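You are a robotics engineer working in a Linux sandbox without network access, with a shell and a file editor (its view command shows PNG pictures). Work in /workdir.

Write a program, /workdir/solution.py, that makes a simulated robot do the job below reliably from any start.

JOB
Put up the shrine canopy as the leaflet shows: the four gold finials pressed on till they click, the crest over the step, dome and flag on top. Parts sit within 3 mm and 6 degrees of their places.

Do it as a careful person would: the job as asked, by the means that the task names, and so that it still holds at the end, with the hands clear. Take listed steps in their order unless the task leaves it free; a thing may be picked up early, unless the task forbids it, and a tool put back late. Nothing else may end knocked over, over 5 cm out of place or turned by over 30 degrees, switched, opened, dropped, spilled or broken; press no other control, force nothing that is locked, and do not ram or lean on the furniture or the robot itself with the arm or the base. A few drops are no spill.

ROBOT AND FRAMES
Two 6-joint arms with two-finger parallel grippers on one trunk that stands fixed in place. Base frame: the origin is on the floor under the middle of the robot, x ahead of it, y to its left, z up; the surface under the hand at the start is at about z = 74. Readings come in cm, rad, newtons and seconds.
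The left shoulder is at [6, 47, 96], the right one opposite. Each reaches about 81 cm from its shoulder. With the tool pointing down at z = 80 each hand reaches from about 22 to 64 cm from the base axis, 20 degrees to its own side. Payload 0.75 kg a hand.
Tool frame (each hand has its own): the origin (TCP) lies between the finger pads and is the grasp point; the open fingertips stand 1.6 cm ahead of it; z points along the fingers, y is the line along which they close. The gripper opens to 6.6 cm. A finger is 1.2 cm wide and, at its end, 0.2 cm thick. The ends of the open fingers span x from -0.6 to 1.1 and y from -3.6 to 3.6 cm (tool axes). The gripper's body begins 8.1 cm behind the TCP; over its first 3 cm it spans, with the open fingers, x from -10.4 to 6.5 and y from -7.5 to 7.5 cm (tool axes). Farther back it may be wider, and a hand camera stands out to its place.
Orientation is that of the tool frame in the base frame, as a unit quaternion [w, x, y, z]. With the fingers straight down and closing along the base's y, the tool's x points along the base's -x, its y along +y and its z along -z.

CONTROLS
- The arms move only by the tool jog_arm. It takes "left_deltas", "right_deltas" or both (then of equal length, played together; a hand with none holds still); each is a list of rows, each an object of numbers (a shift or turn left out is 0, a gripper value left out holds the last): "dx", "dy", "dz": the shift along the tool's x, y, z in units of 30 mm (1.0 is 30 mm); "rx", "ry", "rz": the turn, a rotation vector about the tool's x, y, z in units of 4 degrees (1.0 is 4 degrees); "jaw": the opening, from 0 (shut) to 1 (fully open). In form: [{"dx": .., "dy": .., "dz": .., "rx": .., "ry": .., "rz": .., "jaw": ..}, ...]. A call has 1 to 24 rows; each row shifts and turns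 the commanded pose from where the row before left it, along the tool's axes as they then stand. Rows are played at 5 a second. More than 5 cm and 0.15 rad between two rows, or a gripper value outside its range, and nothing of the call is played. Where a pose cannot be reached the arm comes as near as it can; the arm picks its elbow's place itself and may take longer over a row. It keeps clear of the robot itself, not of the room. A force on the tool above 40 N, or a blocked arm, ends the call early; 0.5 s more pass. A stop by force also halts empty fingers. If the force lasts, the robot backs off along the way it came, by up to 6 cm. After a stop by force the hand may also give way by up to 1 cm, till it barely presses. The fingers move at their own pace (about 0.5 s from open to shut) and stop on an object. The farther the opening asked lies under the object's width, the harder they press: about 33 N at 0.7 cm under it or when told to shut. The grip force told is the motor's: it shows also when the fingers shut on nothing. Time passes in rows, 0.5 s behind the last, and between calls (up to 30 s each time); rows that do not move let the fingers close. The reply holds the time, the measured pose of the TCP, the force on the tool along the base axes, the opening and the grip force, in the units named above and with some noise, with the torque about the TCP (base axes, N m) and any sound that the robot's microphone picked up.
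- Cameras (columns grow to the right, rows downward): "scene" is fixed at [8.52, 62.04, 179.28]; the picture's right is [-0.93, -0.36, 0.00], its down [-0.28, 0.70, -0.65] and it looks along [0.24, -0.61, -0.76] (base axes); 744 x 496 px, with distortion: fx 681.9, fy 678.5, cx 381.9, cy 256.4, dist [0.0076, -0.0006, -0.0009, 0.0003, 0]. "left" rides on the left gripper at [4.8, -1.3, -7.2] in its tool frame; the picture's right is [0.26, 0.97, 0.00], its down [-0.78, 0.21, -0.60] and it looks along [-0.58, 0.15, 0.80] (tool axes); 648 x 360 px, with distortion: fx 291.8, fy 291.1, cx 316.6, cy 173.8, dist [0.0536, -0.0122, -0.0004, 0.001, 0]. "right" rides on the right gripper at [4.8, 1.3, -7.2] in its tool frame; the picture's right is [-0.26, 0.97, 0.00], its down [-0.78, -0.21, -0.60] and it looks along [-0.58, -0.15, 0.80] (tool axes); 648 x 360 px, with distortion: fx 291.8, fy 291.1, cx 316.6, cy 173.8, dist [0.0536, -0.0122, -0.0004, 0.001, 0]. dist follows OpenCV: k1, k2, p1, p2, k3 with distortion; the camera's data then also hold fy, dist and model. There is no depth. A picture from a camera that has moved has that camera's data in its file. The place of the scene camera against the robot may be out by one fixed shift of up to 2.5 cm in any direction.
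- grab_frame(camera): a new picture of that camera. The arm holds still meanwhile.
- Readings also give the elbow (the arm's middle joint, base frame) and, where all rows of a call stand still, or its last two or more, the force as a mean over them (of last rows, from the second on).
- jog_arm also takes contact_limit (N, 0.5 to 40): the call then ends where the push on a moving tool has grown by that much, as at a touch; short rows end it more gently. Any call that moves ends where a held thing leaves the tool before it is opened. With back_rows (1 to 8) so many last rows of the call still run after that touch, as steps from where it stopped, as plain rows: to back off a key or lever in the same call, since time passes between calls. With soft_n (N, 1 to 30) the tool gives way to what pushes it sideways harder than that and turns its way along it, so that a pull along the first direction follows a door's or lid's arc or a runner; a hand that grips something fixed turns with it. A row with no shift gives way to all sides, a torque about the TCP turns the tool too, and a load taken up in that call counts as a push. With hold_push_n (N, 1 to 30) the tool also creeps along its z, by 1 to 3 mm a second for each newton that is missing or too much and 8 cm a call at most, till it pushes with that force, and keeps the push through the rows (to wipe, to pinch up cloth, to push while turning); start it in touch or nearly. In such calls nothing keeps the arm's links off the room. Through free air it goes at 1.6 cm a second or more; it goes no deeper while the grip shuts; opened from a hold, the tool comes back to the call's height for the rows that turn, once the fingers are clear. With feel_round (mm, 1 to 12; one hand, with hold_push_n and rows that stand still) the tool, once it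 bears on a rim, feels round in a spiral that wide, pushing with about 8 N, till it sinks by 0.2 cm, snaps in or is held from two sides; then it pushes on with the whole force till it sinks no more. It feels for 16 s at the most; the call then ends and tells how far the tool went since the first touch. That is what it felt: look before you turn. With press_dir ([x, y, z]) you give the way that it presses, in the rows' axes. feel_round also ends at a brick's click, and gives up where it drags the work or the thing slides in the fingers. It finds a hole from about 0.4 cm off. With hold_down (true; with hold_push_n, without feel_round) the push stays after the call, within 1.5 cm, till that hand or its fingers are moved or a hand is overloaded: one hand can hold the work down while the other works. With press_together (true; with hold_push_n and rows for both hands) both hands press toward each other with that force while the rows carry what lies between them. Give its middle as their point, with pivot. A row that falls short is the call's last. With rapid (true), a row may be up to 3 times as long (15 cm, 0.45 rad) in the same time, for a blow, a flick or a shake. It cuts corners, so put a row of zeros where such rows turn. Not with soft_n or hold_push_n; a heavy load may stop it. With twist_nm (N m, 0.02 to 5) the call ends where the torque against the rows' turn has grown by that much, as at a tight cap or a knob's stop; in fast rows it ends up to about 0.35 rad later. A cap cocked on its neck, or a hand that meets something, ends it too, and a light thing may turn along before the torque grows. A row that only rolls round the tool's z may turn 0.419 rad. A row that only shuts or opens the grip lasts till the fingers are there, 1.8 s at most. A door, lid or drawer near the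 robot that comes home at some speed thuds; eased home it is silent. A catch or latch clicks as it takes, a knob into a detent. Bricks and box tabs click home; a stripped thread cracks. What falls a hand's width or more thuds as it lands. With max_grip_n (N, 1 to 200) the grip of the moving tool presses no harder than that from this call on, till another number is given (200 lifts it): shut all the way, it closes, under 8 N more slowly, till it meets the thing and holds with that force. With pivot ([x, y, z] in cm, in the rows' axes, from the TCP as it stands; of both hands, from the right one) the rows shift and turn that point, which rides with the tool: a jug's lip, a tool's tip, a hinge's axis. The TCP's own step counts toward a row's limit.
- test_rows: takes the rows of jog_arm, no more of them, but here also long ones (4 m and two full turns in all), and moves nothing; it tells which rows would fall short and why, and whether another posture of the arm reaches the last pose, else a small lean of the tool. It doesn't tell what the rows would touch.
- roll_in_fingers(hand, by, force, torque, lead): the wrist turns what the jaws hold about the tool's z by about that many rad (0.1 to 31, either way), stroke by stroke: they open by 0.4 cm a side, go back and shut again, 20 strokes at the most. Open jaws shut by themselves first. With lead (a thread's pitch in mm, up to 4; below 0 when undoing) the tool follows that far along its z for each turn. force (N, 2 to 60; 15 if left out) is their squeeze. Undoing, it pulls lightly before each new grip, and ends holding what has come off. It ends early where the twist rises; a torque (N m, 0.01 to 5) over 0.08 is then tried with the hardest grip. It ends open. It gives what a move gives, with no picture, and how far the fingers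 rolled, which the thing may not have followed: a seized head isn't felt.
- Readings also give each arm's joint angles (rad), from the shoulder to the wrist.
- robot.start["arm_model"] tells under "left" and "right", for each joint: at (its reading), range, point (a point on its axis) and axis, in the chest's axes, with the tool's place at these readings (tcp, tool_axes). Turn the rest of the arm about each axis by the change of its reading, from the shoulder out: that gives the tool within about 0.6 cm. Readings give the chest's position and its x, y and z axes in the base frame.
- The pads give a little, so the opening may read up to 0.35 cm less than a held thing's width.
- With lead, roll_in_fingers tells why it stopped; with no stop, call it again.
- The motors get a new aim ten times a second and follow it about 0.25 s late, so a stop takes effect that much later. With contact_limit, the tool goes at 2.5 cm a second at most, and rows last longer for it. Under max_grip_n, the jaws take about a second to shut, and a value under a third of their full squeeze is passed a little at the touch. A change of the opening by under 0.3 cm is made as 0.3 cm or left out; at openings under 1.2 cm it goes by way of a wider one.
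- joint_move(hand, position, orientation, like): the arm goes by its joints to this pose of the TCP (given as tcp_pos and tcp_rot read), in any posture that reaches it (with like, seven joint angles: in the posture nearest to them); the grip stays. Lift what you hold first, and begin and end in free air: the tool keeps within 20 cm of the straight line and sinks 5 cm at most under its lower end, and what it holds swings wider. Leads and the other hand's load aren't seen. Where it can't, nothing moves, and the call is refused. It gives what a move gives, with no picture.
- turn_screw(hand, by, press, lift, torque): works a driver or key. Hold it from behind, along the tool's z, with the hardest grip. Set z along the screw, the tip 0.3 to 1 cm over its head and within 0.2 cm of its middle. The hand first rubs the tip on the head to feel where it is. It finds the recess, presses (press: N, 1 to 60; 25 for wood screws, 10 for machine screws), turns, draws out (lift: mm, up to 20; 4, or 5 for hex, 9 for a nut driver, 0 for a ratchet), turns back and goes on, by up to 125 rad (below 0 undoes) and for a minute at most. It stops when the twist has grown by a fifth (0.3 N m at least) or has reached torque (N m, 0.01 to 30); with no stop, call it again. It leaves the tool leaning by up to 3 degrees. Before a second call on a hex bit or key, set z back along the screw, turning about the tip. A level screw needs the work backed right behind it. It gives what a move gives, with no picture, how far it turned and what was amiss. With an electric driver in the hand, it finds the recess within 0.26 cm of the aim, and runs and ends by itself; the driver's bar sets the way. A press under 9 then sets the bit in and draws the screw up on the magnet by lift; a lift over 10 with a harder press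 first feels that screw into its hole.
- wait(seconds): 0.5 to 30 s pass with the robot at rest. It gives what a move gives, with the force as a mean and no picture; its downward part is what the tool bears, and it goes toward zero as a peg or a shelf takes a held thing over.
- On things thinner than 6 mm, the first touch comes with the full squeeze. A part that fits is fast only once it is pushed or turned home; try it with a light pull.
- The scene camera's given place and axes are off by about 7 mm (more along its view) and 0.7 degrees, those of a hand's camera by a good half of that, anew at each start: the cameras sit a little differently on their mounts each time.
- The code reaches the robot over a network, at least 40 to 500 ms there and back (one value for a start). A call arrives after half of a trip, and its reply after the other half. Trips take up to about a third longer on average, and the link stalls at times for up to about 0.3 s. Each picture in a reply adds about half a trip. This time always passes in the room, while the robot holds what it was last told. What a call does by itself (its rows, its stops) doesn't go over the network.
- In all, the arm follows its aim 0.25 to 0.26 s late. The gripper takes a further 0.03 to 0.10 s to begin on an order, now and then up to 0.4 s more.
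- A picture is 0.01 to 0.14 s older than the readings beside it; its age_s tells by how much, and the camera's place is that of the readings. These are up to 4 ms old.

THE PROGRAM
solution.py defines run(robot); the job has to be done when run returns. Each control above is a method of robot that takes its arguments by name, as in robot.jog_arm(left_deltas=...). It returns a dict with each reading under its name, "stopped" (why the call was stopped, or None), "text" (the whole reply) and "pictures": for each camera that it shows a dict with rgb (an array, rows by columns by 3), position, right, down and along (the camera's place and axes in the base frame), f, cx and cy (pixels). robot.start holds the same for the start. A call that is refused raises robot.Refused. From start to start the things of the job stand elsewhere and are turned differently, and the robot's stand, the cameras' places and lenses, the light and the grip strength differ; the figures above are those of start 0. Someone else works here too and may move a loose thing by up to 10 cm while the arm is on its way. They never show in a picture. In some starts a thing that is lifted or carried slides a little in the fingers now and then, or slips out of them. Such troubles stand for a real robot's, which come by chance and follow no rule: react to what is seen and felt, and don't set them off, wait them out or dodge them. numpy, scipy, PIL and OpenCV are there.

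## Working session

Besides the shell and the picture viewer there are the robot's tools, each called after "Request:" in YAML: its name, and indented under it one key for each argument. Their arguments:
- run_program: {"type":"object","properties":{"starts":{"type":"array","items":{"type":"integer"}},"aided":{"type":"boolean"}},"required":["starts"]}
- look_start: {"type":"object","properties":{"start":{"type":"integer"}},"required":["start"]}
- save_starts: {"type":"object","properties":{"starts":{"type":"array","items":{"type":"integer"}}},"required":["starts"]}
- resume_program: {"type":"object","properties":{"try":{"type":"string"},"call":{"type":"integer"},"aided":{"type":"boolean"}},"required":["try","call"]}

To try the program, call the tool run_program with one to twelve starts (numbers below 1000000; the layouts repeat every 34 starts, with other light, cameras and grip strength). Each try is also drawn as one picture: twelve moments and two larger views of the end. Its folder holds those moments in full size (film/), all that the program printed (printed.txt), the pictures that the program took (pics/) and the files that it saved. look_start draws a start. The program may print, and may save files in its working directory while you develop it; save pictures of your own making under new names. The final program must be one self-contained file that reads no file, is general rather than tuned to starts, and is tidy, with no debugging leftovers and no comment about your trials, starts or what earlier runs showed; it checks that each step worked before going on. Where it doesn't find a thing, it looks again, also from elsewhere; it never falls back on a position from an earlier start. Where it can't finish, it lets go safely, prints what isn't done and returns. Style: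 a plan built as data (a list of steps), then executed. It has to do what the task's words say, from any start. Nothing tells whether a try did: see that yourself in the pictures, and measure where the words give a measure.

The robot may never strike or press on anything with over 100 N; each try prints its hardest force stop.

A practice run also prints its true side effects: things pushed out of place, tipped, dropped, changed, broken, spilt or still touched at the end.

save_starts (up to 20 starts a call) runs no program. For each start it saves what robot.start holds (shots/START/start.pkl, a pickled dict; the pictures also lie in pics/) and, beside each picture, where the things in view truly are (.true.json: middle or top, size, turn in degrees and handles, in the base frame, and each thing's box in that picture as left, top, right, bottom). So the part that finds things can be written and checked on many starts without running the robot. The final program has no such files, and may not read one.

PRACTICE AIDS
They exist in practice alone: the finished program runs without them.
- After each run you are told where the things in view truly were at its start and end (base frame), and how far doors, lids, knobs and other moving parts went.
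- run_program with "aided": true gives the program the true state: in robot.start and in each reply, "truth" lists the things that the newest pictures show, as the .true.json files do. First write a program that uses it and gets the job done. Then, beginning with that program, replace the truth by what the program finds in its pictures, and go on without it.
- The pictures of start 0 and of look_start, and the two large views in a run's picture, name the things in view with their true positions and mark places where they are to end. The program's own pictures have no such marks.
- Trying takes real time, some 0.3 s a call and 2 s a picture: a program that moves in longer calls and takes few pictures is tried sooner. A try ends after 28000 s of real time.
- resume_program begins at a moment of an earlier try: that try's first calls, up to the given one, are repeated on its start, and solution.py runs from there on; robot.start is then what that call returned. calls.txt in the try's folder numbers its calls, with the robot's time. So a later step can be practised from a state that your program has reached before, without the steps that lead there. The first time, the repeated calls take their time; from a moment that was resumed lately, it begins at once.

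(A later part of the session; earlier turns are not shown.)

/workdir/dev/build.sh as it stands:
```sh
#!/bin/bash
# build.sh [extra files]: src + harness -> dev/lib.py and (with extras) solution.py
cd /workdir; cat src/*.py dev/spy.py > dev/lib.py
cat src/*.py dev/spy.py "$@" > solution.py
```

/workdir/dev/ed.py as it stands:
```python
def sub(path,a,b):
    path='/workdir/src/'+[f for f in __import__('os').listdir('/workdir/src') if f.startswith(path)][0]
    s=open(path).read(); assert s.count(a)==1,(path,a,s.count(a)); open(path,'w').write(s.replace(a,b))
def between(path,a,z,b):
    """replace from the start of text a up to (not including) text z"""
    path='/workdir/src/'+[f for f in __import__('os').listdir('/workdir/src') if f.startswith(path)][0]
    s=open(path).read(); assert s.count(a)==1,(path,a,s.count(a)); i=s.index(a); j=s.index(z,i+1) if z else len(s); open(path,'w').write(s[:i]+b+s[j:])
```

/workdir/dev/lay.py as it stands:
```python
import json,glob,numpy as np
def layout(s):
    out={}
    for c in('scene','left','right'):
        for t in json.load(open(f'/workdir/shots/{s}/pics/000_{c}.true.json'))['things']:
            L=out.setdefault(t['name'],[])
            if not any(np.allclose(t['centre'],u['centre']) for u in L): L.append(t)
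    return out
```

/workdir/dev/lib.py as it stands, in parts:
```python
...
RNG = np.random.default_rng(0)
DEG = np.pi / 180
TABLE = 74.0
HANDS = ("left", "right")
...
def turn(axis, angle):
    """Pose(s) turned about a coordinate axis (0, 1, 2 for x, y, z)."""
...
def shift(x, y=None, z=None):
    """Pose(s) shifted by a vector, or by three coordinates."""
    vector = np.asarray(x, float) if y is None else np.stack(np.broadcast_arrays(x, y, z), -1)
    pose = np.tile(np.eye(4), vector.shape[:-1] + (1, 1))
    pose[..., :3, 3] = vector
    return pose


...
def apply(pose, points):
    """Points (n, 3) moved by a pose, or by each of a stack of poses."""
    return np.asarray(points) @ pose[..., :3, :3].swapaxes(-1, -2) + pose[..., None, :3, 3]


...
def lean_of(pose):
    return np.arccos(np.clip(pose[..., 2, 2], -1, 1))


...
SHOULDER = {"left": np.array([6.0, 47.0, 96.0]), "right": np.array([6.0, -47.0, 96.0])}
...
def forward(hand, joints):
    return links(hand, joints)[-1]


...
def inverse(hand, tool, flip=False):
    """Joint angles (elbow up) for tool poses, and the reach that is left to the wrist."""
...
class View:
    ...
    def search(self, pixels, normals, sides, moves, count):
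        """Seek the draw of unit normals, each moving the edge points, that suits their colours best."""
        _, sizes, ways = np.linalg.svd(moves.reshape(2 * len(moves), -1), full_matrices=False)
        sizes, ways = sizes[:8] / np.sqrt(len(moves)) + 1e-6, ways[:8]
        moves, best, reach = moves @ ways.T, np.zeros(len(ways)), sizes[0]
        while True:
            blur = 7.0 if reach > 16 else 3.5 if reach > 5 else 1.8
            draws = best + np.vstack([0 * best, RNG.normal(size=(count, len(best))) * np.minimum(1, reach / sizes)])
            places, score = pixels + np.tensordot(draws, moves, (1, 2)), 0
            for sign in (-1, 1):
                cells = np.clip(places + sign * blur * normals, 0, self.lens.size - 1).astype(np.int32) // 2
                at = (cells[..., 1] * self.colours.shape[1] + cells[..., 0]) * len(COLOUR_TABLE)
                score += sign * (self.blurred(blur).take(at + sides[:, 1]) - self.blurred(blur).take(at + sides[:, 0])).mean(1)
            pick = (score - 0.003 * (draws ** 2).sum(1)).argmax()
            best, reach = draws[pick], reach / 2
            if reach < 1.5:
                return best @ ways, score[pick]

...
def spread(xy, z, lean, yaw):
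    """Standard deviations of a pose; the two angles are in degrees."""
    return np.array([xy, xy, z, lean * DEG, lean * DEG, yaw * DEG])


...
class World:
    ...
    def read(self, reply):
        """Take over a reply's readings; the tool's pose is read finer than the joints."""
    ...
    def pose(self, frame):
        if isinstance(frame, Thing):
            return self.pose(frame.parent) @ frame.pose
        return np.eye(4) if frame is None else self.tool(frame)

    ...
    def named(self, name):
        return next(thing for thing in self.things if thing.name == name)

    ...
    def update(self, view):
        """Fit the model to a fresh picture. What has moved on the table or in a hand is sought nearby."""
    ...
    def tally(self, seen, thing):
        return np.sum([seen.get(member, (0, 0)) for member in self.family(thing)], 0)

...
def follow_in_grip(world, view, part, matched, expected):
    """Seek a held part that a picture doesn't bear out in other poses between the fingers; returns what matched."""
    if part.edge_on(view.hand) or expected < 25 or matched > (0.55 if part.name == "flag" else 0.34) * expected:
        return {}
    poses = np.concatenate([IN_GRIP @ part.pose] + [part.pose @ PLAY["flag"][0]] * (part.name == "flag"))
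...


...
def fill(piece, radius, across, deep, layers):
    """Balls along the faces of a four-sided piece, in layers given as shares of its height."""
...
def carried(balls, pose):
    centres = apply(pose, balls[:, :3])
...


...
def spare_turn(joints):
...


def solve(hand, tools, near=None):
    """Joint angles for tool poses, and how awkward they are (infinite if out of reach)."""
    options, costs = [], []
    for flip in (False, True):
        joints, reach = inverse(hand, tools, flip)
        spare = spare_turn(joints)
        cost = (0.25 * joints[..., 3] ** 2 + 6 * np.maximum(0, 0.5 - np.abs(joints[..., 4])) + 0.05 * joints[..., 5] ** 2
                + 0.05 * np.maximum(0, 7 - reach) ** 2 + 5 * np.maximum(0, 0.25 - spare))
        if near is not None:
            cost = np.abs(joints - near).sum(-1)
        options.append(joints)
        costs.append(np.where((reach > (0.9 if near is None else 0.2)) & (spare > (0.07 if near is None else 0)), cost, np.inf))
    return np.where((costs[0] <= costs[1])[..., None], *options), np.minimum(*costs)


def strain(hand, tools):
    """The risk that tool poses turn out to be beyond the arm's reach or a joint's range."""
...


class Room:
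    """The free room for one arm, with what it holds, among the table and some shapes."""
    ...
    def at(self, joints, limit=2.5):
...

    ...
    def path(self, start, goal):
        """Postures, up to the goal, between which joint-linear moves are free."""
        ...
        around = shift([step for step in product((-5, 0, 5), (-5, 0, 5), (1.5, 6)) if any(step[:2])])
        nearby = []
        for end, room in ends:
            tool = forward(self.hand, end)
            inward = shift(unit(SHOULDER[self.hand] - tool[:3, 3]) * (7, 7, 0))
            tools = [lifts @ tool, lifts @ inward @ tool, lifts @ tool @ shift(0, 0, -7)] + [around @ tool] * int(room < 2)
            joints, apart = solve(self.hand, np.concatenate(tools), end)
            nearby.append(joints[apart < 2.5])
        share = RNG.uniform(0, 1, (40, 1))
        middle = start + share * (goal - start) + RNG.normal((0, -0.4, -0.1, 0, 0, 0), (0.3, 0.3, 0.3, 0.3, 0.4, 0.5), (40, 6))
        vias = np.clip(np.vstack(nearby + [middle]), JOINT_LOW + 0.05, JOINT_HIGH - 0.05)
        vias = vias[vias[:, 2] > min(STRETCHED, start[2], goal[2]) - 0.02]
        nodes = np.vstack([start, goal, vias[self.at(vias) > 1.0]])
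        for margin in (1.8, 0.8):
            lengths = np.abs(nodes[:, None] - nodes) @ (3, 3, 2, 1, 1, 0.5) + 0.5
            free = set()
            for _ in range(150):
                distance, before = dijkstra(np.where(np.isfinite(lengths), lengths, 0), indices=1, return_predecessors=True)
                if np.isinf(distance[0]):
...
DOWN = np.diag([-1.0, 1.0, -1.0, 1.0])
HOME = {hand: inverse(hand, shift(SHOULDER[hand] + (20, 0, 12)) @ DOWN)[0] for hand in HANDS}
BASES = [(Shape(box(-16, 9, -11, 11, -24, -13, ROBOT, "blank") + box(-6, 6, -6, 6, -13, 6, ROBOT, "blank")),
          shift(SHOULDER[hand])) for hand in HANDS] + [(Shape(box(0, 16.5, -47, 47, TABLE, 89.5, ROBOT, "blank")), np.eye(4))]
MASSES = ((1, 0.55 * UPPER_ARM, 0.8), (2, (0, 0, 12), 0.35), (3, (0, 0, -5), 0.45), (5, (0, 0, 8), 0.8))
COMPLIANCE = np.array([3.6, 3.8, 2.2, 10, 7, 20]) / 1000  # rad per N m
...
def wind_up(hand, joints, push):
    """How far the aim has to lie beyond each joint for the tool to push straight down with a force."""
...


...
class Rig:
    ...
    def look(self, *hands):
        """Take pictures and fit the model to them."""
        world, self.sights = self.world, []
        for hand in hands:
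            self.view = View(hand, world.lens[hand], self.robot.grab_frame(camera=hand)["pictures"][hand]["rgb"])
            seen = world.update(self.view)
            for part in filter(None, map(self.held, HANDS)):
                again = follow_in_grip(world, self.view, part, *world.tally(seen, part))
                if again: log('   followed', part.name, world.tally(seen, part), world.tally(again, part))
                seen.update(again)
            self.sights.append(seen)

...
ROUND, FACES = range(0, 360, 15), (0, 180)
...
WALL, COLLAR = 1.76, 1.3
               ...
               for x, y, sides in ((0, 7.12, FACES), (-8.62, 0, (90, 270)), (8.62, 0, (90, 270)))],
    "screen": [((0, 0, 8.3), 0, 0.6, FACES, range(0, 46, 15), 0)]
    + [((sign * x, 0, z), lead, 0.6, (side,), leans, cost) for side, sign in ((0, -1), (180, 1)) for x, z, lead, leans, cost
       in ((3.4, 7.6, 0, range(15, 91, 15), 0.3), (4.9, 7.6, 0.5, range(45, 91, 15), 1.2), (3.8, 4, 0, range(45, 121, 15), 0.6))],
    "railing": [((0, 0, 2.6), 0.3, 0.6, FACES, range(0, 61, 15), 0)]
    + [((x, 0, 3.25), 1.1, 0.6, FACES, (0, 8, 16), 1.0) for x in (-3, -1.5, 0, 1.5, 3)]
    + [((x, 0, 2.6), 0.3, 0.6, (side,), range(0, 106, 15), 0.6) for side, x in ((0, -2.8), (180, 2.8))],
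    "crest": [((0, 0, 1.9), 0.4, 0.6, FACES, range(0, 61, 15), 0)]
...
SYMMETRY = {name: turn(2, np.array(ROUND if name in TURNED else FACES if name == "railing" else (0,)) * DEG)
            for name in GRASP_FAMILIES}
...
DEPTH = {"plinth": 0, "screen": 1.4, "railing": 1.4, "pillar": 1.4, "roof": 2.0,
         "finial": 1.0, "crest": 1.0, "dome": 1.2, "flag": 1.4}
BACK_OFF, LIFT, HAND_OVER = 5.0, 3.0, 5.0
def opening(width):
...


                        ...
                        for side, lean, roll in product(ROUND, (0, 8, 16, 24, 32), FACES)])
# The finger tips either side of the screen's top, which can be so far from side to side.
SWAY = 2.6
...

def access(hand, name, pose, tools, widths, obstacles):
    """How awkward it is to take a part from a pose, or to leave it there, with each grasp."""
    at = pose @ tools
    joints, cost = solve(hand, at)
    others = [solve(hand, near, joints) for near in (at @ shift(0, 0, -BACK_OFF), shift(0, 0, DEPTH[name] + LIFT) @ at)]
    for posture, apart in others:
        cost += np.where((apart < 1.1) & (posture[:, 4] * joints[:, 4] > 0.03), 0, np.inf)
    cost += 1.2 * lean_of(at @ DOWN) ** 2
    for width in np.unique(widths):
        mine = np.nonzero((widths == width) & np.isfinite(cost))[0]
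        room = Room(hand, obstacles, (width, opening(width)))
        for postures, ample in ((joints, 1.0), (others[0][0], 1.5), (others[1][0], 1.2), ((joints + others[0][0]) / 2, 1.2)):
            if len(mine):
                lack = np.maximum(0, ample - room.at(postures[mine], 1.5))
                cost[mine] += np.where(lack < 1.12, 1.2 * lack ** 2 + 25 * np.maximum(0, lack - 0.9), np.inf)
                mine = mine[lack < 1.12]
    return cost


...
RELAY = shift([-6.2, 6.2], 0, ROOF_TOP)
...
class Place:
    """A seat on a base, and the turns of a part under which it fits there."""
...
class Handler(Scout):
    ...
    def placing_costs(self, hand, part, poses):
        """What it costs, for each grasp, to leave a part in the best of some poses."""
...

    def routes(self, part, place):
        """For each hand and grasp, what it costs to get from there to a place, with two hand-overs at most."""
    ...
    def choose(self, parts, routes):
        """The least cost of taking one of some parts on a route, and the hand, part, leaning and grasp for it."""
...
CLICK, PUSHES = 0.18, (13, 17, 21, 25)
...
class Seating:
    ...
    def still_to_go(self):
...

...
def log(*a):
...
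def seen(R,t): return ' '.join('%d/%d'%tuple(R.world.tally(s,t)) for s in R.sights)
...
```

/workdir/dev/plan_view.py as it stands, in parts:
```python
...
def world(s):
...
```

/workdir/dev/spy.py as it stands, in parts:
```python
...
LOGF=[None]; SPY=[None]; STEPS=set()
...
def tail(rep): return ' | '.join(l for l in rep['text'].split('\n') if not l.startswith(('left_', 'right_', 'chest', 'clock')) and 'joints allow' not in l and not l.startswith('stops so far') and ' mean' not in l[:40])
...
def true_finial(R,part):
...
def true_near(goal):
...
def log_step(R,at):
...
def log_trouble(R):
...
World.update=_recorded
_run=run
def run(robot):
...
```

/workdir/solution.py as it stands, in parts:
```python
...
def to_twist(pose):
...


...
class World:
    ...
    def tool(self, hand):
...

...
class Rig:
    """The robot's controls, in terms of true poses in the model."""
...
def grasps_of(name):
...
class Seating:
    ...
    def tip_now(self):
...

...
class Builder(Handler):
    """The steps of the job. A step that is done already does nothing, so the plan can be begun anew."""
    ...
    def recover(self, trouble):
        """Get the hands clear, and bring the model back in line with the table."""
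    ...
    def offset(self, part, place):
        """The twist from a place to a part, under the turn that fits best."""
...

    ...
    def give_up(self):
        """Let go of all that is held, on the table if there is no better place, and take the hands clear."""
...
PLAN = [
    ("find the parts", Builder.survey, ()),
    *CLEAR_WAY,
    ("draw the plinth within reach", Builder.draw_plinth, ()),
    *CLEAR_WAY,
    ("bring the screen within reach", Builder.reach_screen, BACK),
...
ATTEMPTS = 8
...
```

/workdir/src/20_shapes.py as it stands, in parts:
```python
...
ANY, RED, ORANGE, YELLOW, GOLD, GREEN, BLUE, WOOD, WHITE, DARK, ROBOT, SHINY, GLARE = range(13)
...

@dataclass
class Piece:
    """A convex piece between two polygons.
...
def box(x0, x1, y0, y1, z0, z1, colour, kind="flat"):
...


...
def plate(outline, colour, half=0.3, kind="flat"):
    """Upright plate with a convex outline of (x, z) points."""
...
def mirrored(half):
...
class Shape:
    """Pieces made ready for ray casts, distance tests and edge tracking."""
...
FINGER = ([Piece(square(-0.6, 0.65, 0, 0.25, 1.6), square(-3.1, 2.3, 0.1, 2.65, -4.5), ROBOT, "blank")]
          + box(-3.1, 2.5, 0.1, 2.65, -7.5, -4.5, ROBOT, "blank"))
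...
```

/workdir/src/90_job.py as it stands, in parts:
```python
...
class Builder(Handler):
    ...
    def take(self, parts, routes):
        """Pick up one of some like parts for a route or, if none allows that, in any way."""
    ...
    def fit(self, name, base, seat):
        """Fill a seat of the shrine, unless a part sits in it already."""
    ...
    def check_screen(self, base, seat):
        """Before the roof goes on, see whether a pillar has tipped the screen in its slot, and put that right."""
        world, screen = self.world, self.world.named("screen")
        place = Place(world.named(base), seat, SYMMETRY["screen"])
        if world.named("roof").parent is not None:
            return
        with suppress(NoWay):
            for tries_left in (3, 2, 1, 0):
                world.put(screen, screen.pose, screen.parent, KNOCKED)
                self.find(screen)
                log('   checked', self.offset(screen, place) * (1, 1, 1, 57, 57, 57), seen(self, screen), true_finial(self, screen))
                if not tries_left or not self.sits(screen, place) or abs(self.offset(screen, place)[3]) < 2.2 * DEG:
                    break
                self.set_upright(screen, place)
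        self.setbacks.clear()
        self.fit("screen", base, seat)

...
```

```bash
cd /workdir && cp -r src tmp/src_035pre && cp dev/spy.py tmp/spy_old.py && grep -n "log(\|log_step\|log_trouble" src/*.py | cut -c1-110; echo; awk 'length>120 && !/log\(/ {print FILENAME":"FNR": "length}' src/*.py | wc -l; cat dev/mock.py | head -120; which pyflakes flake8 pylint black; python3 -c "import pyflakes" 
```

```text
src/60_rig.py:160:                log('      press', push, tail(self.reply), to_twist(inv(goal) @ self.world.t
src/60_rig.py:191:                if again: log('   followed', part.name, world.tally(seen, part), world.tally
src/65_scout.py:51:        self.go_to_best(hand, postures, np.log(doubts) + 0.06 * costs)
src/65_scout.py:82:        if seen: log('   relocated', thing.name, tally, world.tally(seen, thing), world.pos
src/65_scout.py:94:        log('   confirm', thing.name, votes)
src/80_handling.py:97:            log('      close', back, move, miss, self.reply[hand + '_contact_force'])
src/80_handling.py:143:        log('   pull', hand, cost, tool[:3, 3], tool[:3, 2], width)
src/80_handling.py:201:        log('   spots', len(poses), np.isfinite(costs).sum(), np.sort(costs)[:40:8])
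src/80_handling.py:204:        log('   spot costs', np.sort(costs)[::4])
src/80_handling.py:300:                log('   drawn', to_twist(inv(pose) @ board.pose) * (1, 1, 1, 57, 57, 57
src/85_seating.py:59:        log('   tip', self.tip_now(), 'rot', np.degrees(to_twist(inv(self.world.pose(self
src/85_seating.py:72:        log('   waiting', WAITING[costs.argmin()], rig.room(hand).at(self.waiting, 1.6)[[
src/90_job.py:55:                log(part.name, hand, grasp[1], 'cost %.1f' % cost, np.degrees(lean_of(grasps_
src/90_job.py:119:        log('   seated', self.offset(part, place) * (1, 1, 1, 57, 57, 57), seen(self, part),
src/90_job.py:145:        log('   best hand', hand, costs[hand].min(), tools[costs[hand].argmin()][:3, 2])
src/90_job.py:172:                log('   checked', self.offset(screen, place) * (1, 1, 1, 57, 57, 57), seen(s
src/90_job.py:281:            log('   final', part.name, to_twist(inv(part.seat) @ part.pose) * (1, 1, 1, 57, 
src/95_plan.py:52:                log_step(builder, at)
src/95_plan.py:58:            log_trouble(builder)

36
"""mock.py starts...: plays the plan without physics or pictures"""
import sys; sys.path.insert(0,'/workdir/dev')
from plan_view import *
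import lib
NOISE=float(os.environ.get('NOISE',1))
def lying_dome(W,s):
    d=[t for t in truth(s) if t['name']=='dome']
    if d and d[0]['tilt']>20:
        d=d[0]; poses,_=list(resting_poses('dome'))[1]
        W.put(W.named('dome'),shift(d['centre'][0],d['centre'][1],TABLE)@turn(2,d['yaw']*DEG)@poses[0],None,SEATED)
    f=[t for t in truth(s) if t['name']=='saffron flag']
    if W.named('flag').lost:
        c=f[0]['centre'] if f else (W.trays_x(),-60,0); W.put(W.named('flag'),shift(c[0],c[1],75.4),None,SEATED)
class Mock(Builder):
    def __init__(s,n):
        s.rng=np.random.default_rng(n); var,n=divmod(n,100)
        class R: start=pickle.load(open(f'/workdir/shots/{n}/start.pkl','rb'))
        super().__init__(R); add_truth(s.world,truth(n)); lying_dome(s.world,n); s.surveyed=True; s.notes=[]; W=s.world
        f=W.named('flag')
        if var%2 and lean_of(f.pose)>1: c=shift(1.35,0,2.05); f.pose=f.pose@c@turn(2,np.pi)@inv(c)
        s.backdrop=shift(max(W.trays_x()+17,*(W.named(k).pose[0,3]+8 for k in('flag','dome'))),0,TABLE); s.moves=0
        for h in HANDS: W.joints[h]=HOME[h]; s.aim[h]=HOME[h]
    def call(s,*a,**k): pass
    def aims(s,hand,P): return [(p,p) for p in P]
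    def swing(s,hand,aim): s.aim[hand]=s.world.joints[hand]=aim; s.moves+=1
    def play(s,hand,aims,pause=1): s.aim[hand]=s.world.joints[hand]=aims[-1]
    def relax(s,hand): pass
    def push_on(s,hand): return 0
    def jaws(s,hand,gap): s.world.gap[hand]=gap if gap else s.want
    def grip(s,hand,part,grasp,width):
        s.want=width-.1; n=s.rng.normal(size=6)*(.1,0,.1,0,1.5*DEG,0)*NOISE; return from_twist(n)@super().grip(hand,part,grasp,width)
    def press(s,hand,goal,pushes):
        s.glide(hand,goal); ok=bool(s.held(hand))!=bool(os.environ.get('SH')); s.snaps+=ok; return ok
    def look(s,*h): s.sights=[{}]
    def shows(s,t,e=0): return True
    def find(s,t): pass
    def watch(s,*a,**k):
        if not os.environ.get('FAST'): super().watch(*a,**k)
    def pick(s,hand,part,lean,index): s.notes.append('%s%s%d'%(part.name[:2],hand[0].upper(),np.degrees(lean_of(grasps_of(part.name).tools[index]@DOWN)).round())); super().pick(hand,part,lean,index)
    def hand_over(s,*a):
        r=super().hand_over(*a); s.notes.append('>' if r else 'x'); return r
    def draw(s,b,*a): s.notes.append('DRAW-'+b.name[:2]); super().draw(b,*a)
    def set_down(s,*a): s.notes.append('DOWN'); super().set_down(*a)
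if os.environ.get('V'): lib.log=lambda *a:any(k in str(a[0]) for k in os.environ['V'].split(',')) and print(*a)
if __name__=='__main__':
  for n in map(int,sys.argv[1:]):
    M=Mock(n); t0=time.process_time(); lib.Builder=lambda r:M; lib.print=lambda *a:(lambda t:t in M.notes or M.notes.append(t))('[%s]'%' '.join(a).replace('no grasp leads from the','nograsp').replace('to its place','')[:60])
    try: lib._run(None)
    except Exception: traceback.print_exc()
    print(n,'cpu %.0f'%(time.process_time()-t0),M.moves,' '.join(M.notes).replace('[The shrine canopy is up.]','OK')[:600],flush=True)which: no pyflakes in (/usr/local/sbin:/usr/local/bin:/usr/sbin:/usr/bin:/sbin:/bin)
which: no flake8 in (/usr/local/sbin:/usr/local/bin:/usr/sbin:/usr/bin:/sbin:/bin)
which: no pylint in (/usr/local/sbin:/usr/local/bin:/usr/sbin:/usr/bin:/sbin:/bin)
which: no black in (/usr/local/sbin:/usr/local/bin:/usr/sbin:/usr/bin:/sbin:/bin)
Traceback (most recent call last):
  File "<string>", line 1, in <module>
    import pyflakes
ModuleNotFoundError: No module named 'pyflakes'
```

```bash
cd /workdir && python3 - <<'E'
import re,glob
for f in sorted(glob.glob('src/*.py')):
    L=open(f).read().split('\n')
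    out=[l for l in L if not re.match(r'\s*(if (again|seen): )?log(_step|_trouble)?\(',l) and not l.startswith('UPRIGHT')]
    if len(out)!=len(L): open(f,'w').write('\n'.join(out)); print(f,len(L)-len(out))
E
awk 'length>120 {print FILENAME":"FNR": "$0}' src/*.py
```

```text
src/20_shapes.py 1
src/60_rig.py 2
src/65_scout.py 2
src/80_handling.py 5
src/85_seating.py 2
src/90_job.py 5
src/95_plan.py 2
src/20_shapes.py:137:     + plate(mirrored([(3.2, -1.4), (3.2, 0)]), WHITE) + plate(mirrored([(4.15, 0.74), (4.15, 2.66)]), ANY, 0.25, "blank"),
src/30_vision.py:111:                 score += sign * (self.blurred(blur).take(at + sides[:, 1]) - self.blurred(blur).take(at + sides[:, 0])).mean(1)
src/30_vision.py:239:     keep = (colour[:, 0] == colour[:, 1]) & (colour[:, 2] == colour[:, 3]) & (own[:, 0] == own[:, 1]) & (own[:, 2] == own[:, 3])
src/40_world.py:175:         """The thing may have moved by so much in its parent's axes; in a hand, about the TCP, where the flag also rolls."""
src/45_finding.py:49:     unexplained = (view.colours[cells[:, 0], cells[:, 1], colour] < 0.5) | (colour == WOOD) & (fit[tuple(cells.T)] > 0.9) & (key != WOOD)
src/45_finding.py:55:     points = points[free & (depth < 75) & (points[:, 0] > low) & (points[:, 0] < high) & (np.abs(points[:, 1]) < 90)][:700]
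src/50_room.py:15: FINGER_BALLS = np.vstack([fill(FINGER[0], 1.4, 3, 1, (0.03, 0.14, 0.27, 0.44, 0.65, 0.9)), fill(FINGER[1], 1.4, 3, 1, (0.45,))])
src/50_room.py:50:         cost = (0.25 * joints[..., 3] ** 2 + 6 * np.maximum(0, 0.5 - np.abs(joints[..., 4])) + 0.05 * joints[..., 5] ** 2
src/50_room.py:55:         costs.append(np.where((reach > (0.9 if near is None else 0.2)) & (spare > (0.07 if near is None else 0)), cost, np.inf))
src/50_room.py:61:     return 2.5 * np.maximum(0, 2.5 - inverse(hand, tools)[1]) + 40 * np.maximum(0, 0.17 - spare_turn(solve(hand, tools)[0]))
src/50_room.py:83:         return all((self.at(joints[part]) >= need[part]).all() for part in (slice(2, None, 5), slice(None)) if len(joints[part]))
src/50_room.py:94:             tools = [lifts @ tool, lifts @ inward @ tool, lifts @ tool @ shift(0, 0, -7)] + [around @ tool] * int(room < 2)
src/50_room.py:98:         middle = start + share * (goal - start) + RNG.normal((0, -0.4, -0.1, 0, 0, 0), (0.3, 0.3, 0.3, 0.3, 0.4, 0.5), (40, 6))
src/50_room.py:106:                 distance, before = dijkstra(np.where(np.isfinite(lengths), lengths, 0), indices=1, return_predecessors=True)
src/60_rig.py:6:           shift(SHOULDER[hand])) for hand in HANDS] + [(Shape(box(0, 16.5, -47, 47, TABLE, 89.5, ROBOT, "blank")), np.eye(4))]
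src/60_rig.py:148:         ramp = [pairs[-1][1] + wind_up(hand, postures[-1], force) for force in np.linspace(0, push, 1 + (push + 2) // 3)[1:]]
src/65_scout.py:18:         tools = np.concatenate([shift(target) @ turns @ shift(-apply(mount, [(0, -0.15 * d, d)])[0]) for d in distances])
src/70_grasps.py:11:     + [((sign * x, 0, z), lead, 0.6, (side,), leans, cost) for side, sign in ((0, -1), (180, 1)) for x, z, lead, leans, cost
src/70_grasps.py:12:        in ((3.4, 7.6, 0, range(15, 91, 15), 0.3), (4.9, 7.6, 0.5, range(45, 91, 15), 1.2), (3.8, 4, 0, range(45, 121, 15), 0.6))],
src/70_grasps.py:18:     "pillar": [((0, 0, 11.8), 0, 2.2, ROUND, range(0, 91, 15), 0.6), ((0, 0, 6.9), 0, 1.7, ROUND, range(45, 121, 15), 0),
src/70_grasps.py:22:     "dome": [((0, 0, 4.75), 1.25, 1.8, ROUND, range(0, 31, 15), 0), ((0, 0, 1.6), 0.4, 5.4, ROUND, range(0, 166, 15), 6.0),
src/70_grasps.py:24:     "flag": [((0, 0, 0.65), 1.15, COLLAR, ROUND, range(0, 136, 15), 0), ((0, 0, 4.4), 0.5, 0.5, FACES, range(0, 91, 15), 1.0),
src/70_grasps.py:25:              ((0, 0, 0.35), 1.4, COLLAR, ROUND, (45, 55, 65, 75), 0.8), ((0, 0, 0.65), 1.3, COLLAR, ROUND, (80, 90, 100), 0.8),
src/70_grasps.py:61:             tool = shift(point) @ turn(2, side * DEG) @ turn(1, -lean * DEG) @ DOWN @ turn(2, roll * DEG) @ shift(0, 0, -lead)
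src/70_grasps.py:71: ON_SHOULDER = np.array([shift(0, 0, 2.05) @ turn(2, side * DEG) @ turn(1, -lean * DEG) @ DOWN @ turn(2, roll * DEG) @ shift(0, 0, -1.6)
src/70_grasps.py:75: ASTRIDE = np.array([shift(0, -0.1, 10.3) @ turn(0, lean * DEG) @ turn(1, side * DEG) @ DOWN @ turn(2, roll * DEG) @ shift(0, 0, -0.9)
src/70_grasps.py:90:         for postures, ample in ((joints, 1.0), (others[0][0], 1.5), (others[1][0], 1.2), ((joints + others[0][0]) / 2, 1.2)):
src/70_grasps.py:116:             free = scene.room(carried(balls + np.outer(np.clip(-0.1 * balls[:, 2], 0, 0.8), (0, 0, 0, 1)), grasps.tools[mine]))
src/80_handling.py:53:             return {hand: np.minimum(direct[hand], self.placing_costs(hand, part, poses) + HAND_OVER - 1) for hand in HANDS}
src/80_handling.py:189:             poses = np.concatenate([world.pose(world.named("roof")) @ spot @ SYMMETRY[part.name] for spot in RELAY] + [poses])
src/80_handling.py:279:         tools = np.array([between(board.pose, end, share) for share in (0, 0.5, 1)]) @ inv(board.pose) @ world.pose(handle) @ grasp
src/85_seating.py:20:             self.tip, self.mouth, self.outward = np.array([half, 0, -self.depth]), seat @ shift(half, 0, 0), np.sign(half)
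src/85_seating.py:70:         costs = 0.15 * self.detours + 0.3 * strain(hand, forward(hand, self.waiting)) - rig.room(hand).at(self.waiting, 1.6)
src/90_job.py:67:                 strays = [part for part in parts if part.parent is place.base] or [part for part in parts if not part.parent]
src/90_job.py:112:         loose = spread(0.08, 0.06 + abs(seating.still_to_go()) / 2 + CLICK * (part.name == "finial"), 2, 4 if part.name == "flag" else 1)
src/90_job.py:253:         while screen.parent is tray and self.choose([screen], self.routes(screen, Place(world.named(base), seat, SYMMETRY["screen"])))[0] > 12:
```

```bash
cd /workdir && cat > tmp/e6.py <<'E'
import sys; sys.path.insert(0,'/workdir/dev')
from ed import *
sub('20','''    + plate(mirrored([(3.2, -1.4), (3.2, 0)]), WHITE) + plate(mirrored([(4.15, 0.74), (4.15, 2.66)]), ANY, 0.25, "blank"),''',
'''    + plate(mirrored([(3.2, -1.4), (3.2, 0)]), WHITE)
    + plate(mirrored([(4.15, 0.74), (4.15, 2.66)]), ANY, 0.25, "blank"),''')
sub('30','''                score += sign * (self.blurred(blur).take(at + sides[:, 1]) - self.blurred(blur).take(at + sides[:, 0])).mean(1)
''','''                score += sign * (colours.take(at + sides[:, 1]) - colours.take(at + sides[:, 0])).mean(1)
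''')
sub('30','''            places, score = pixels + np.tensordot(draws, moves, (1, 2)), 0
''','''            places, colours, score = pixels + np.tensordot(draws, moves, (1, 2)), self.blurred(blur), 0
''')
sub('30','''    keep = (colour[:, 0] == colour[:, 1]) & (colour[:, 2] == colour[:, 3]) & (own[:, 0] == own[:, 1]) & (own[:, 2] == own[:, 3])
''','''    keep = ((colour[:, ::2] == colour[:, 1::2]) & (own[:, ::2] == own[:, 1::2])).all(1)
''')
sub('40','''        """The thing may have moved by so much in its parent's axes; in a hand, about the TCP, where the flag also rolls."""
''','''        """The thing may have moved by so much in its parent's axes; in a hand, about the TCP. The flag also rolls."""
''')
sub('45','''    unexplained = (view.colours[cells[:, 0], cells[:, 1], colour] < 0.5) | (colour == WOOD) & (fit[tuple(cells.T)] > 0.9) & (key != WOOD)
''','''    unexplained = view.colours[cells[:, 0], cells[:, 1], colour] < 0.5
    unexplained |= (colour == WOOD) & (fit[tuple(cells.T)] > 0.9) & (key != WOOD)
''')
sub('45','''    points = points[free & (depth < 75) & (points[:, 0] > low) & (points[:, 0] < high) & (np.abs(points[:, 1]) < 90)][:700]
''','''    on_table = (points[:, 0] > low) & (points[:, 0] < high) & (np.abs(points[:, 1]) < 90)
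    points = points[free & on_table & (depth < 75)][:700]
''')
sub('50','''0.65, 0.9)), fill(FINGER[1], 1.4, 3, 1, (0.45,))])''','''0.65, 0.9)),
                          fill(FINGER[1], 1.4, 3, 1, (0.45,))])''')
between('50','''        cost = (0.25 * joints[..., 3] ** 2''','''    return np.where((costs[0] <= costs[1])''','''        if near is None:
            within = (reach > 0.9) & (spare > 0.07)
            cost = (0.25 * joints[..., 3] ** 2 + 6 * np.maximum(0, 0.5 - np.abs(joints[..., 4]))
                    + 0.05 * joints[..., 5] ** 2 + 0.05 * np.maximum(0, 7 - reach) ** 2 + 5 * np.maximum(0, 0.25 - spare))
        else:
            within, cost = (reach > 0.2) & (spare > 0), np.abs(joints - near).sum(-1)
        options.append(joints)
        costs.append(np.where(within, cost, np.inf))
''')
sub('50','''            cost = (0.25 * joints[..., 3] ** 2 + 6 * np.maximum(0, 0.5 - np.abs(joints[..., 4]))
                    + 0.05 * joints[..., 5] ** 2 + 0.05 * np.maximum(0, 7 - reach) ** 2 + 5 * np.maximum(0, 0.25 - spare))
''','''            roll, nod, spin = np.moveaxis(joints[..., 3:], -1, 0)
            cost = (0.25 * roll ** 2 + 6 * np.maximum(0, 0.5 - np.abs(nod)) + 0.05 * spin ** 2
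                    + 0.05 * np.maximum(0, 7 - reach) ** 2 + 5 * np.maximum(0, 0.25 - spare))
''')
sub('50','''    """Joint angles for tool poses, and how awkward they are (infinite if out of reach)."""''','''    """Joint angles for tool poses, and how awkward they are or how far from a posture (infinite if out of reach)."""''')
sub('50','''    return 2.5 * np.maximum(0, 2.5 - inverse(hand, tools)[1]) + 40 * np.maximum(0, 0.17 - spare_turn(solve(hand, tools)[0]))
''','''    reach, spare = inverse(hand, tools)[1], spare_turn(solve(hand, tools)[0])
    return 2.5 * np.maximum(0, 2.5 - reach) + 40 * np.maximum(0, 0.17 - spare)
''')
sub('50','''        return all((self.at(joints[part]) >= need[part]).all() for part in (slice(2, None, 5), slice(None)) if len(joints[part]))
''','''        coarse_then_fine = [part for part in (slice(2, None, 5), slice(None)) if len(joints[part])]
        return all((self.at(joints[part]) >= need[part]).all() for part in coarse_then_fine)
''')
sub('50','''            tools = [lifts @ tool, lifts @ inward @ tool, lifts @ tool @ shift(0, 0, -7)] + [around @ tool] * int(room < 2)
''','''            tools = [lifts @ tool, lifts @ inward @ tool, lifts @ tool @ shift(0, 0, -7)]
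            if room < 2:
                tools.append(around @ tool)
''')
sub('50','''        share = RNG.uniform(0, 1, (40, 1))
        middle = start + share * (goal - start) + RNG.normal((0, -0.4, -0.1, 0, 0, 0), (0.3, 0.3, 0.3, 0.3, 0.4, 0.5), (40, 6))
''','''        middle = start + RNG.uniform(0, 1, (40, 1)) * (goal - start)
        middle += RNG.normal((0, -0.4, -0.1, 0, 0, 0), (0.3, 0.3, 0.3, 0.3, 0.4, 0.5), (40, 6))
''')
sub('50','''                distance, before = dijkstra(np.where(np.isfinite(lengths), lengths, 0), indices=1, return_predecessors=True)
''','''                graph = np.where(np.isfinite(lengths), lengths, 0)
                distance, before = dijkstra(graph, indices=1, return_predecessors=True)
''')
between('60','''BASES = [(Shape''','''MASSES =''','''ARM_BASE = Shape(box(-16, 9, -11, 11, -24, -13, ROBOT, "blank") + box(-6, 6, -6, 6, -13, 6, ROBOT, "blank"))
TRUNK = Shape(box(0, 16.5, -47, 47, TABLE, 89.5, ROBOT, "blank"))
BASES = [(ARM_BASE, shift(SHOULDER[hand])) for hand in HANDS] + [(TRUNK, np.eye(4))]
# The joint that carries each mass, the place of the mass in that joint's frame, and the mass in kg.
''')
sub('60','''        ramp = [pairs[-1][1] + wind_up(hand, postures[-1], force) for force in np.linspace(0, push, 1 + (push + 2) // 3)[1:]]
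''','''        forces = np.linspace(0, push, 1 + (push + 2) // 3)[1:]
        ramp = [pairs[-1][1] + wind_up(hand, postures[-1], force) for force in forces]
''')
sub('60','''                again = follow_in_grip(world, self.view, part, *world.tally(seen, part))
                seen.update(again)
''','''                seen.update(follow_in_grip(world, self.view, part, *world.tally(seen, part)))
''')
sub('65','''        tools = np.concatenate([shift(target) @ turns @ shift(-apply(mount, [(0, -0.15 * d, d)])[0]) for d in distances])
''','''        foci = apply(mount, [(0, -0.15 * distance, distance) for distance in distances])
        tools = np.concatenate([shift(target) @ turns @ shift(-focus) for focus in foci])
''')
between('70','''    "screen": [((0, 0, 8.3)''','''    "railing": [((0, 0, 2.6)''','''    "screen": [((0, 0, 8.3), 0, 0.6, FACES, range(0, 46, 15), 0)]
    + [family for side, sign in ((0, -1), (180, 1)) for family in (
        ((sign * 3.4, 0, 7.6), 0, 0.6, (side,), range(15, 91, 15), 0.3),
        ((sign * 4.9, 0, 7.6), 0.5, 0.6, (side,), range(45, 91, 15), 1.2),
        ((sign * 3.8, 0, 4.0), 0, 0.6, (side,), range(45, 121, 15), 0.6))],
''')
between('70','''    "pillar": [((0, 0, 11.8)''','''}
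SYMMETRY''','''    "pillar": [((0, 0, 11.8), 0, 2.2, ROUND, range(0, 91, 15), 0.6),
               ((0, 0, 6.9), 0, 1.7, ROUND, range(45, 121, 15), 0),
               ((0, 0, 0.6), 0.3, 2.2, ROUND, range(90, 151, 30), 1.5)],
    "roof": [((0, 0, 2.6), 0.9, 5.2, ROUND, range(0, 46, 15), 0)],
    "finial": [((0, 0, 1.35), 0.7, 2.1, ROUND, range(0, 121, 15), 0)],
    "dome": [((0, 0, 4.75), 1.25, 1.8, ROUND, range(0, 31, 15), 0),
             ((0, 0, 1.6), 0.4, 5.4, ROUND, range(0, 166, 15), 6.0),
             ((0, 0, -0.65), 1.2, 1.6, ROUND, range(105, 181, 15), 0)],
    "flag": [((0, 0, 0.65), 1.15, COLLAR, ROUND, range(0, 136, 15), 0),
             ((0, 0, 4.4), 0.5, 0.5, FACES, range(0, 91, 15), 1.0),
             ((0, 0, 0.35), 1.4, COLLAR, ROUND, (45, 55, 65, 75), 0.8),
             ((0, 0, 0.65), 1.3, COLLAR, ROUND, (80, 90, 100), 0.8),
             ((0, 0, 0.95), 1.4, COLLAR, ROUND, (105, 115, 125, 135), 0.8)],
''')
sub('70','''@dataclass
class Grasps:''','''def leant(point, side, lean, roll, lead):
    """The tool's pose with a point so far ahead of its TCP, leant from the upright to a side and rolled (degrees)."""
    return shift(point) @ turn(2, side * DEG) @ turn(1, -lean * DEG) @ DOWN @ turn(2, roll * DEG) @ shift(0, 0, -lead)


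@dataclass
class Grasps:''')
sub('70','''            tool = shift(point) @ turn(2, side * DEG) @ turn(1, -lean * DEG) @ DOWN @ turn(2, roll * DEG) @ shift(0, 0, -lead)
''','''            tool = leant(point, side, lean, roll, lead)
''')
between('70','''ON_SHOULDER = np.array''','''# The finger tips either side of the screen''','''ON_SHOULDER = np.array([leant((0, 0, 2.05), *angles, 1.6) for angles in product(ROUND, (0, 8, 16, 24, 32), FACES)])
''')
between('70','''ASTRIDE = np.array''','''

def access''','''ASTRIDE = np.array([shift(0, -0.1, 10.3) @ turn(0, tilt * DEG) @ leant((0, 0, 0), 0, lean, roll, 0.9)
                    for tilt, lean, roll in product((0, 10, 20, 30), range(45, -46, -15), FACES)])
''')
between('70','''    others = [solve(hand, near, joints)''','''            if len(mine):
                lack''','''    back, up = (solve(hand, near, joints) for near in (at @ shift(0, 0, -BACK_OFF), shift(0, 0, DEPTH[name] + LIFT) @ at))
    for posture, apart in (back, up):
        cost += np.where((apart < 1.1) & (posture[:, 4] * joints[:, 4] > 0.03), 0, np.inf)
    cost += 1.2 * lean_of(at @ DOWN) ** 2
    for width in np.unique(widths):
        mine = np.nonzero((widths == width) & np.isfinite(cost))[0]
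        room = Room(hand, obstacles, (width, opening(width)))
        for postures, ample in ((joints, 1.0), (back[0], 1.5), (up[0], 1.2), ((joints + back[0]) / 2, 1.2)):
''')
sub('70','''    back, up = (solve(hand, near, joints) for near in (at @ shift(0, 0, -BACK_OFF), shift(0, 0, DEPTH[name] + LIFT) @ at))
''','''    back = solve(hand, at @ shift(0, 0, -BACK_OFF), joints)
    up = solve(hand, shift(0, 0, DEPTH[name] + LIFT) @ at, joints)
''')
sub('70','''            free = scene.room(carried(balls + np.outer(np.clip(-0.1 * balls[:, 2], 0, 0.8), (0, 0, 0, 1)), grasps.tools[mine]))
''','''            balls[:, 3] += np.clip(-0.1 * balls[:, 2], 0, 0.8)
            free = scene.room(carried(balls, grasps.tools[mine]))
''')
sub('80','''            return {hand: np.minimum(direct[hand], self.placing_costs(hand, part, poses) + HAND_OVER - 1) for hand in HANDS}
''','''            return {hand: np.minimum(direct[hand], self.placing_costs(hand, part, poses) + HAND_OVER - 1)
                    for hand in HANDS}
''')
sub('80','''            poses = np.concatenate([world.pose(world.named("roof")) @ spot @ SYMMETRY[part.name] for spot in RELAY] + [poses])
''','''            roof = world.pose(world.named("roof"))
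            poses = np.concatenate([roof @ spot @ SYMMETRY[part.name] for spot in RELAY] + [poses])
''')
sub('80','''        tools = np.array([between(board.pose, end, share) for share in (0, 0.5, 1)]) @ inv(board.pose) @ world.pose(handle) @ grasp
''','''        way = np.array([between(board.pose, end, share) for share in (0, 0.5, 1)])
        tools = way @ inv(board.pose) @ world.pose(handle) @ grasp
''')
sub('85','''            self.tip, self.mouth, self.outward = np.array([half, 0, -self.depth]), seat @ shift(half, 0, 0), np.sign(half)
''','''            self.tip, self.mouth = np.array([half, 0, -self.depth]), seat @ shift(half, 0, 0)
            self.outward = np.sign(half)
''')
sub('85','''        costs = 0.15 * self.detours + 0.3 * strain(hand, forward(hand, self.waiting)) - rig.room(hand).at(self.waiting, 1.6)
''','''        room = rig.room(hand).at(self.waiting, 1.6)
        costs = 0.15 * self.detours + 0.3 * strain(hand, forward(hand, self.waiting)) - room
''')
sub('90','''                strays = [part for part in parts if part.parent is place.base] or [part for part in parts if not part.parent]
                self.take(strays or parts, routes)
''','''                on_base, on_table = ([part for part in parts if part.parent is on] for on in (place.base, None))
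                self.take(on_base or on_table or parts, routes)
''')
sub('90','''        loose = spread(0.08, 0.06 + abs(seating.still_to_go()) / 2 + CLICK * (part.name == "finial"), 2, 4 if part.name == "flag" else 1)
''','''        rise = 0.06 + abs(seating.still_to_go()) / 2 + CLICK * (part.name == "finial")
        loose = spread(0.08, rise, 2, 4 if part.name == "flag" else 1)
''')
sub('90','''        while screen.parent is tray and self.choose([screen], self.routes(screen, Place(world.named(base), seat, SYMMETRY["screen"])))[0] > 12:
''','''        place = Place(world.named(base), seat, SYMMETRY["screen"])
        while screen.parent is tray and self.choose([screen], self.routes(screen, place))[0] > 12:
''')
E
python3 tmp/e6.py && awk 'length>120 {print FILENAME":"FNR": "$0}' src/*.py; cat dev/plan_view.py | head -20; ls runs | tail -3; ls runs/034_start44* 
```

```text
import sys; sys.path.insert(0,'/workdir/dev')
from off import *
from lay import layout
def truth(s): return [t for v in layout(s).values() for t in v]
def world(s):
    start=pickle.load(open(f'/workdir/shots/{s}/start.pkl','rb')); W=World(start); add_truth(W,truth(s)); return W
def draw(W,title='',sc=2.6):
    im=np.full((int(85*sc),int(150*sc),3),235,np.uint8)
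    px=lambda p:np.c_[(65-p[:,1])*sc,(85-p[:,0])*sc].astype(np.int32)
    col={RED:(40,40,220),WOOD:(110,160,200),YELLOW:(0,200,230),GREEN:(40,140,40),BLUE:(200,60,30),WHITE:(255,255,255),ORANGE:(0,120,255),DARK:(0,0,0),ANY:(120,120,120)}
    for h in HANDS:
        c=tuple(int(v) for v in px(SHOULDER[h][None])[0])
        for r in(58,72): cv2.circle(im,c,int(r*sc),(190,190,190),1)
    for t in W.things:
        T=W.pose(t)
        for p in t.shape.pieces: cv2.fillConvexPoly(im,cv2.convexHull(px(apply(T,np.vstack([p.lower,p.upper])))),col[p.colour] if t.name not in('dome','leaflet') else (160,0,160))
    cv2.putText(im,title,(3,16),0,.6,(0,0,0),2); cv2.rectangle(im,(0,0),im.shape[1::-1],(0,0,0)); return im
if __name__=='__main__':
    sheet([draw(world(s),str(s)) for s in range(34)],5)
034_start56
034_start57
034_start58
calls.txt
film
film.png
log.pkl
log.txt
pics
printed.txt
snaps.pkl
solution.py
state_0.pkl
state_1.pkl
state_10.pkl
state_11.pkl
state_12.pkl
state_13.pkl
state_14.pkl
state_15.pkl
state_16.pkl
state_17.pkl
state_18.pkl
state_19.pkl
state_2.pkl
state_20.pkl
state_21.pkl
state_22.pkl
state_23.pkl
state_24.pkl
state_25.pkl
state_26.pkl
state_27.pkl
state_28.pkl
state_3.pkl
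state_4.pkl
state_5.pkl
state_6.pkl
state_7.pkl
state_8.pkl
state_9.pkl
trouble_882.pkl
```

```bash
cd /workdir && python3 - <<'E'
s=open('dev/spy.py').read()
a=s.index('_run=run')
hooks='''def after(cls,name,fn):
    old=getattr(cls,name)
    def new(s,*a,**k):
        out=old(s,*a,**k)
        if LOGF[0]:
            try: fn(s,out,*a,**k)
            except Exception as e: log('LOGFAIL',name,repr(e))
        return out
    setattr(cls,name,new)
def before(cls,name,fn):
    old=getattr(cls,name)
    def new(s,*a,**k):
        if LOGF[0]:
            try: fn(s,*a,**k)
            except Exception as e: log('LOGFAIL',name,repr(e))
        return old(s,*a,**k)
    setattr(cls,name,new)
D6=(1,1,1,57,57,57)
after(Rig,'glide',lambda s,o,hand,goal,step=1,pivot=0,push=0: push>10 and log('      press',push,tail(s.reply),to_twist(inv(goal)@s.world.tool(hand))*D6,s.reply[hand+'_contact_force'],s.world.gap[hand],true_near(goal)))
after(Scout,'relocate',lambda s,o,t: o and log('   relocated',t.name,s.world.tally(s.sights[-1],t),s.world.pose(t)[:3,3],lean_of(t.pose)*57))
after(Scout,'confirm',lambda s,o,t: log('   confirm',t.name,o,seen(s,t),s.world.pose(t)[:3,3],'rel',None if t.parent is None else to_twist(t.pose)*D6))
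after(Handler,'close_in',lambda s,o,hand,goal,back: log('      close',back,o,(inv(s.world.tool(hand))@goal@shift(0,0,-back))[:3,3],s.reply[hand+'_contact_force']))
before(Handler,'pick',lambda s,hand,part,lean,i: log(part.name,hand,i,np.degrees(lean_of(grasps_of(part.name).tools[i]@DOWN)).round(),grasps_of(part.name).tools[i][:3,3]))
for _n in('pull_nearer','set_down','draw'): before(Handler,_n,lambda s,*a,_n=_n: log('  ',_n,getattr(a[0],'name',a[0])))
after(Handler,'hand_over',lambda s,o,g,part,*a: log('   hand_over',g,part.name,o,seen(s,part)))
after(Builder,'best_hand',lambda s,o,part,*a: log('   best hand',part.name,o))
after(Builder,'seat',lambda s,o,part,place,spin: log('   seated',s.offset(part,place)*D6,seen(s,part),true_finial(s,part)))
_insist=Rig.insist
def _ins(s,*things):
    f=sys._getframe(1)
    if f.f_code.co_name=='measure':
        q=f.f_locals['self']; log('   tip',q.tip_now(),'rot',np.degrees(to_twist(inv(q.world.pose(q.base)@q.seat)@q.world.pose(q.part))[3:]),s.reply.get(q.hand+'_contact_force'),seen(s,q.part),seen(s,q.base),true_finial(s,q.part))
    elif f.f_code.co_name in('inspect','draw'): log('   insist',[(t.name,seen(s,t),to_twist(t.pose)*D6) for t in things])
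    return _insist(s,*things)
Rig.insist=_ins
_follow=follow_in_grip
def follow_in_grip(world,view,part,m,e):
    again=_follow(world,view,part,m,e)
    if again: log('   followed',part.name,(m,e),world.tally(again,part))
    return again
def _step(at,action):
    def go(R,*a):
        log_step(R,at)
        try: return action(R,*a)
        except Exception: log_trouble(R); raise
    return go
PLAN[:]=[(t,_step(k,f),a) for k,(t,f,a) in enumerate(PLAN)]
Builder.recover=_step(0,Builder.recover)
'''
open('dev/spy.py','w').write(s[:a]+hooks+s[a:])
E
python3 - <<'E'
import sys; sys.path.insert(0,'/workdir/dev')
from ed import *
between('95','ATTEMPTS = 8',None,'''ATTEMPTS = 8


def run(robot):
    """Go through the plan. After a trouble, sort things out and go through it again, which skips what is done."""
    builder, failures, trouble, at = Builder(robot), Counter(), None, 0
    while failures[at] < ATTEMPTS:
        try:
            if trouble:
                builder.recover(trouble)
            for at, (_, action, arguments) in enumerate(PLAN):
                action(builder, *arguments)
            print("The shrine canopy is up.")
            return
        except (Trouble, ValueError) as new:  # A fit or a search with nothing to go by raises a ValueError.
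            print(f"{PLAN[at][0]}: {new}")
            failures[at] += 1
            trouble = new
    builder.give_up()
    print("Not done:", ", ".join(title for title, _, _ in PLAN[at:]))
''')
E
cat > dev/final.sh <<'E'
#!/bin/bash
cd /workdir; cat src/*.py > solution.py
E
bash dev/build.sh && (FAST=1 OMP_NUM_THREADS=1 timeout 560 python3 dev/mock.py 0 2 4 6 13 14 > tmp/mA.txt 2>&1 & FAST=1 OMP_NUM_THREADS=1 timeout 560 python3 dev/mock.py 20 21 26 27 33 1 > tmp/mB.txt 2>&1; wait; cat tmp/mA.txt tmp/mB.txt)
```

```text
0 cpu 68 82 DRAW-pl scL45 raR30 raL60 > piR30 piR30 piR45 piL30 roR0 fiR0 fiR15 fiR15 fiR30 crR0 doR15 flR55 OK
2 cpu 16 93 flR90 DOWN DRAW-pl scL30 raL45 raL16 piL45 piL15 piL30 piL15 roR15 fiL45 fiL30 fiL15 fiL0 crR15 doR120 > flR105 > OK
4 cpu 14 93 doR0 DRAW-pl flR135 DOWN scL15 raL45 raL16 piL45 piL15 piL30 piL15 roR15 fiL45 fiL30 fiL15 fiL0 crR15 doR15 flR105 > OK
6 cpu 19 95 flL90 DOWN doL105 > DRAW-pl scL15 raL30 raL30 piL30 piL0 piL15 piL0 roR15 fiL30 fiL15 fiL0 fiL0 crR0 doR15 flL115 > OK
13 cpu 18 100 flR90 DOWN DRAW-pl scL30 raL45 > raL16 piR45 piL15 piL45 piL15 roR0 fiL15 x DOWN fiR15 fiL45 fiL15 fiL0 crR0 doR0 flR80 OK
14 cpu 13 92 doR0 DRAW-pl scL45 raR30 raL30 piR45 piL30 piL45 piL15 roR0 fiR30 fiR45 fiL30 fiL15 crR0 doR0 flR115 > OK
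20 cpu 66 91 DRAW-pl flR105 DOWN scL45 raL45 > raL8 piL45 piL15 piL30 piL15 roR15 fiL45 fiL30 fiL15 fiL0 crR0 doR15 flR100 > OK
21 cpu 17 86 DRAW-pl flR105 DOWN scL15 raL30 raL16 piL30 piL0 piL15 piL0 roR15 fiL30 fiL15 fiL0 fiL0 crR0 doR15 flR105 > OK
26 cpu 12 85 DRAW-pl scL15 raL45 > raL16 piL45 piL15 piL30 piL15 roR15 fiL45 fiL30 fiL15 fiL0 crR0 doR15 flR100 > OK
27 cpu 14 72 doR0 DRAW-pl scR45 raR8 raR16 piR15 piR30 piR45 piL30 roR0 fiR0 fiR15 fiR15 fiR30 crR0 doR0 flR0 OK
33 cpu 14 87 doL105 > DRAW-pl scL15 raL30 raL16 piL30 piL0 piL15 piL15 roR15 fiL30 fiL15 fiL0 fiL0 crR0 doR15 flR100 > OK
1 cpu 12 89 DRAW-pl scL30 raL45 > raL8 piL45 piL15 piL30 piL15 roR15 fiL45 fiL30 fiL15 fiL0 crR15 doR15 flR100 > OK
```

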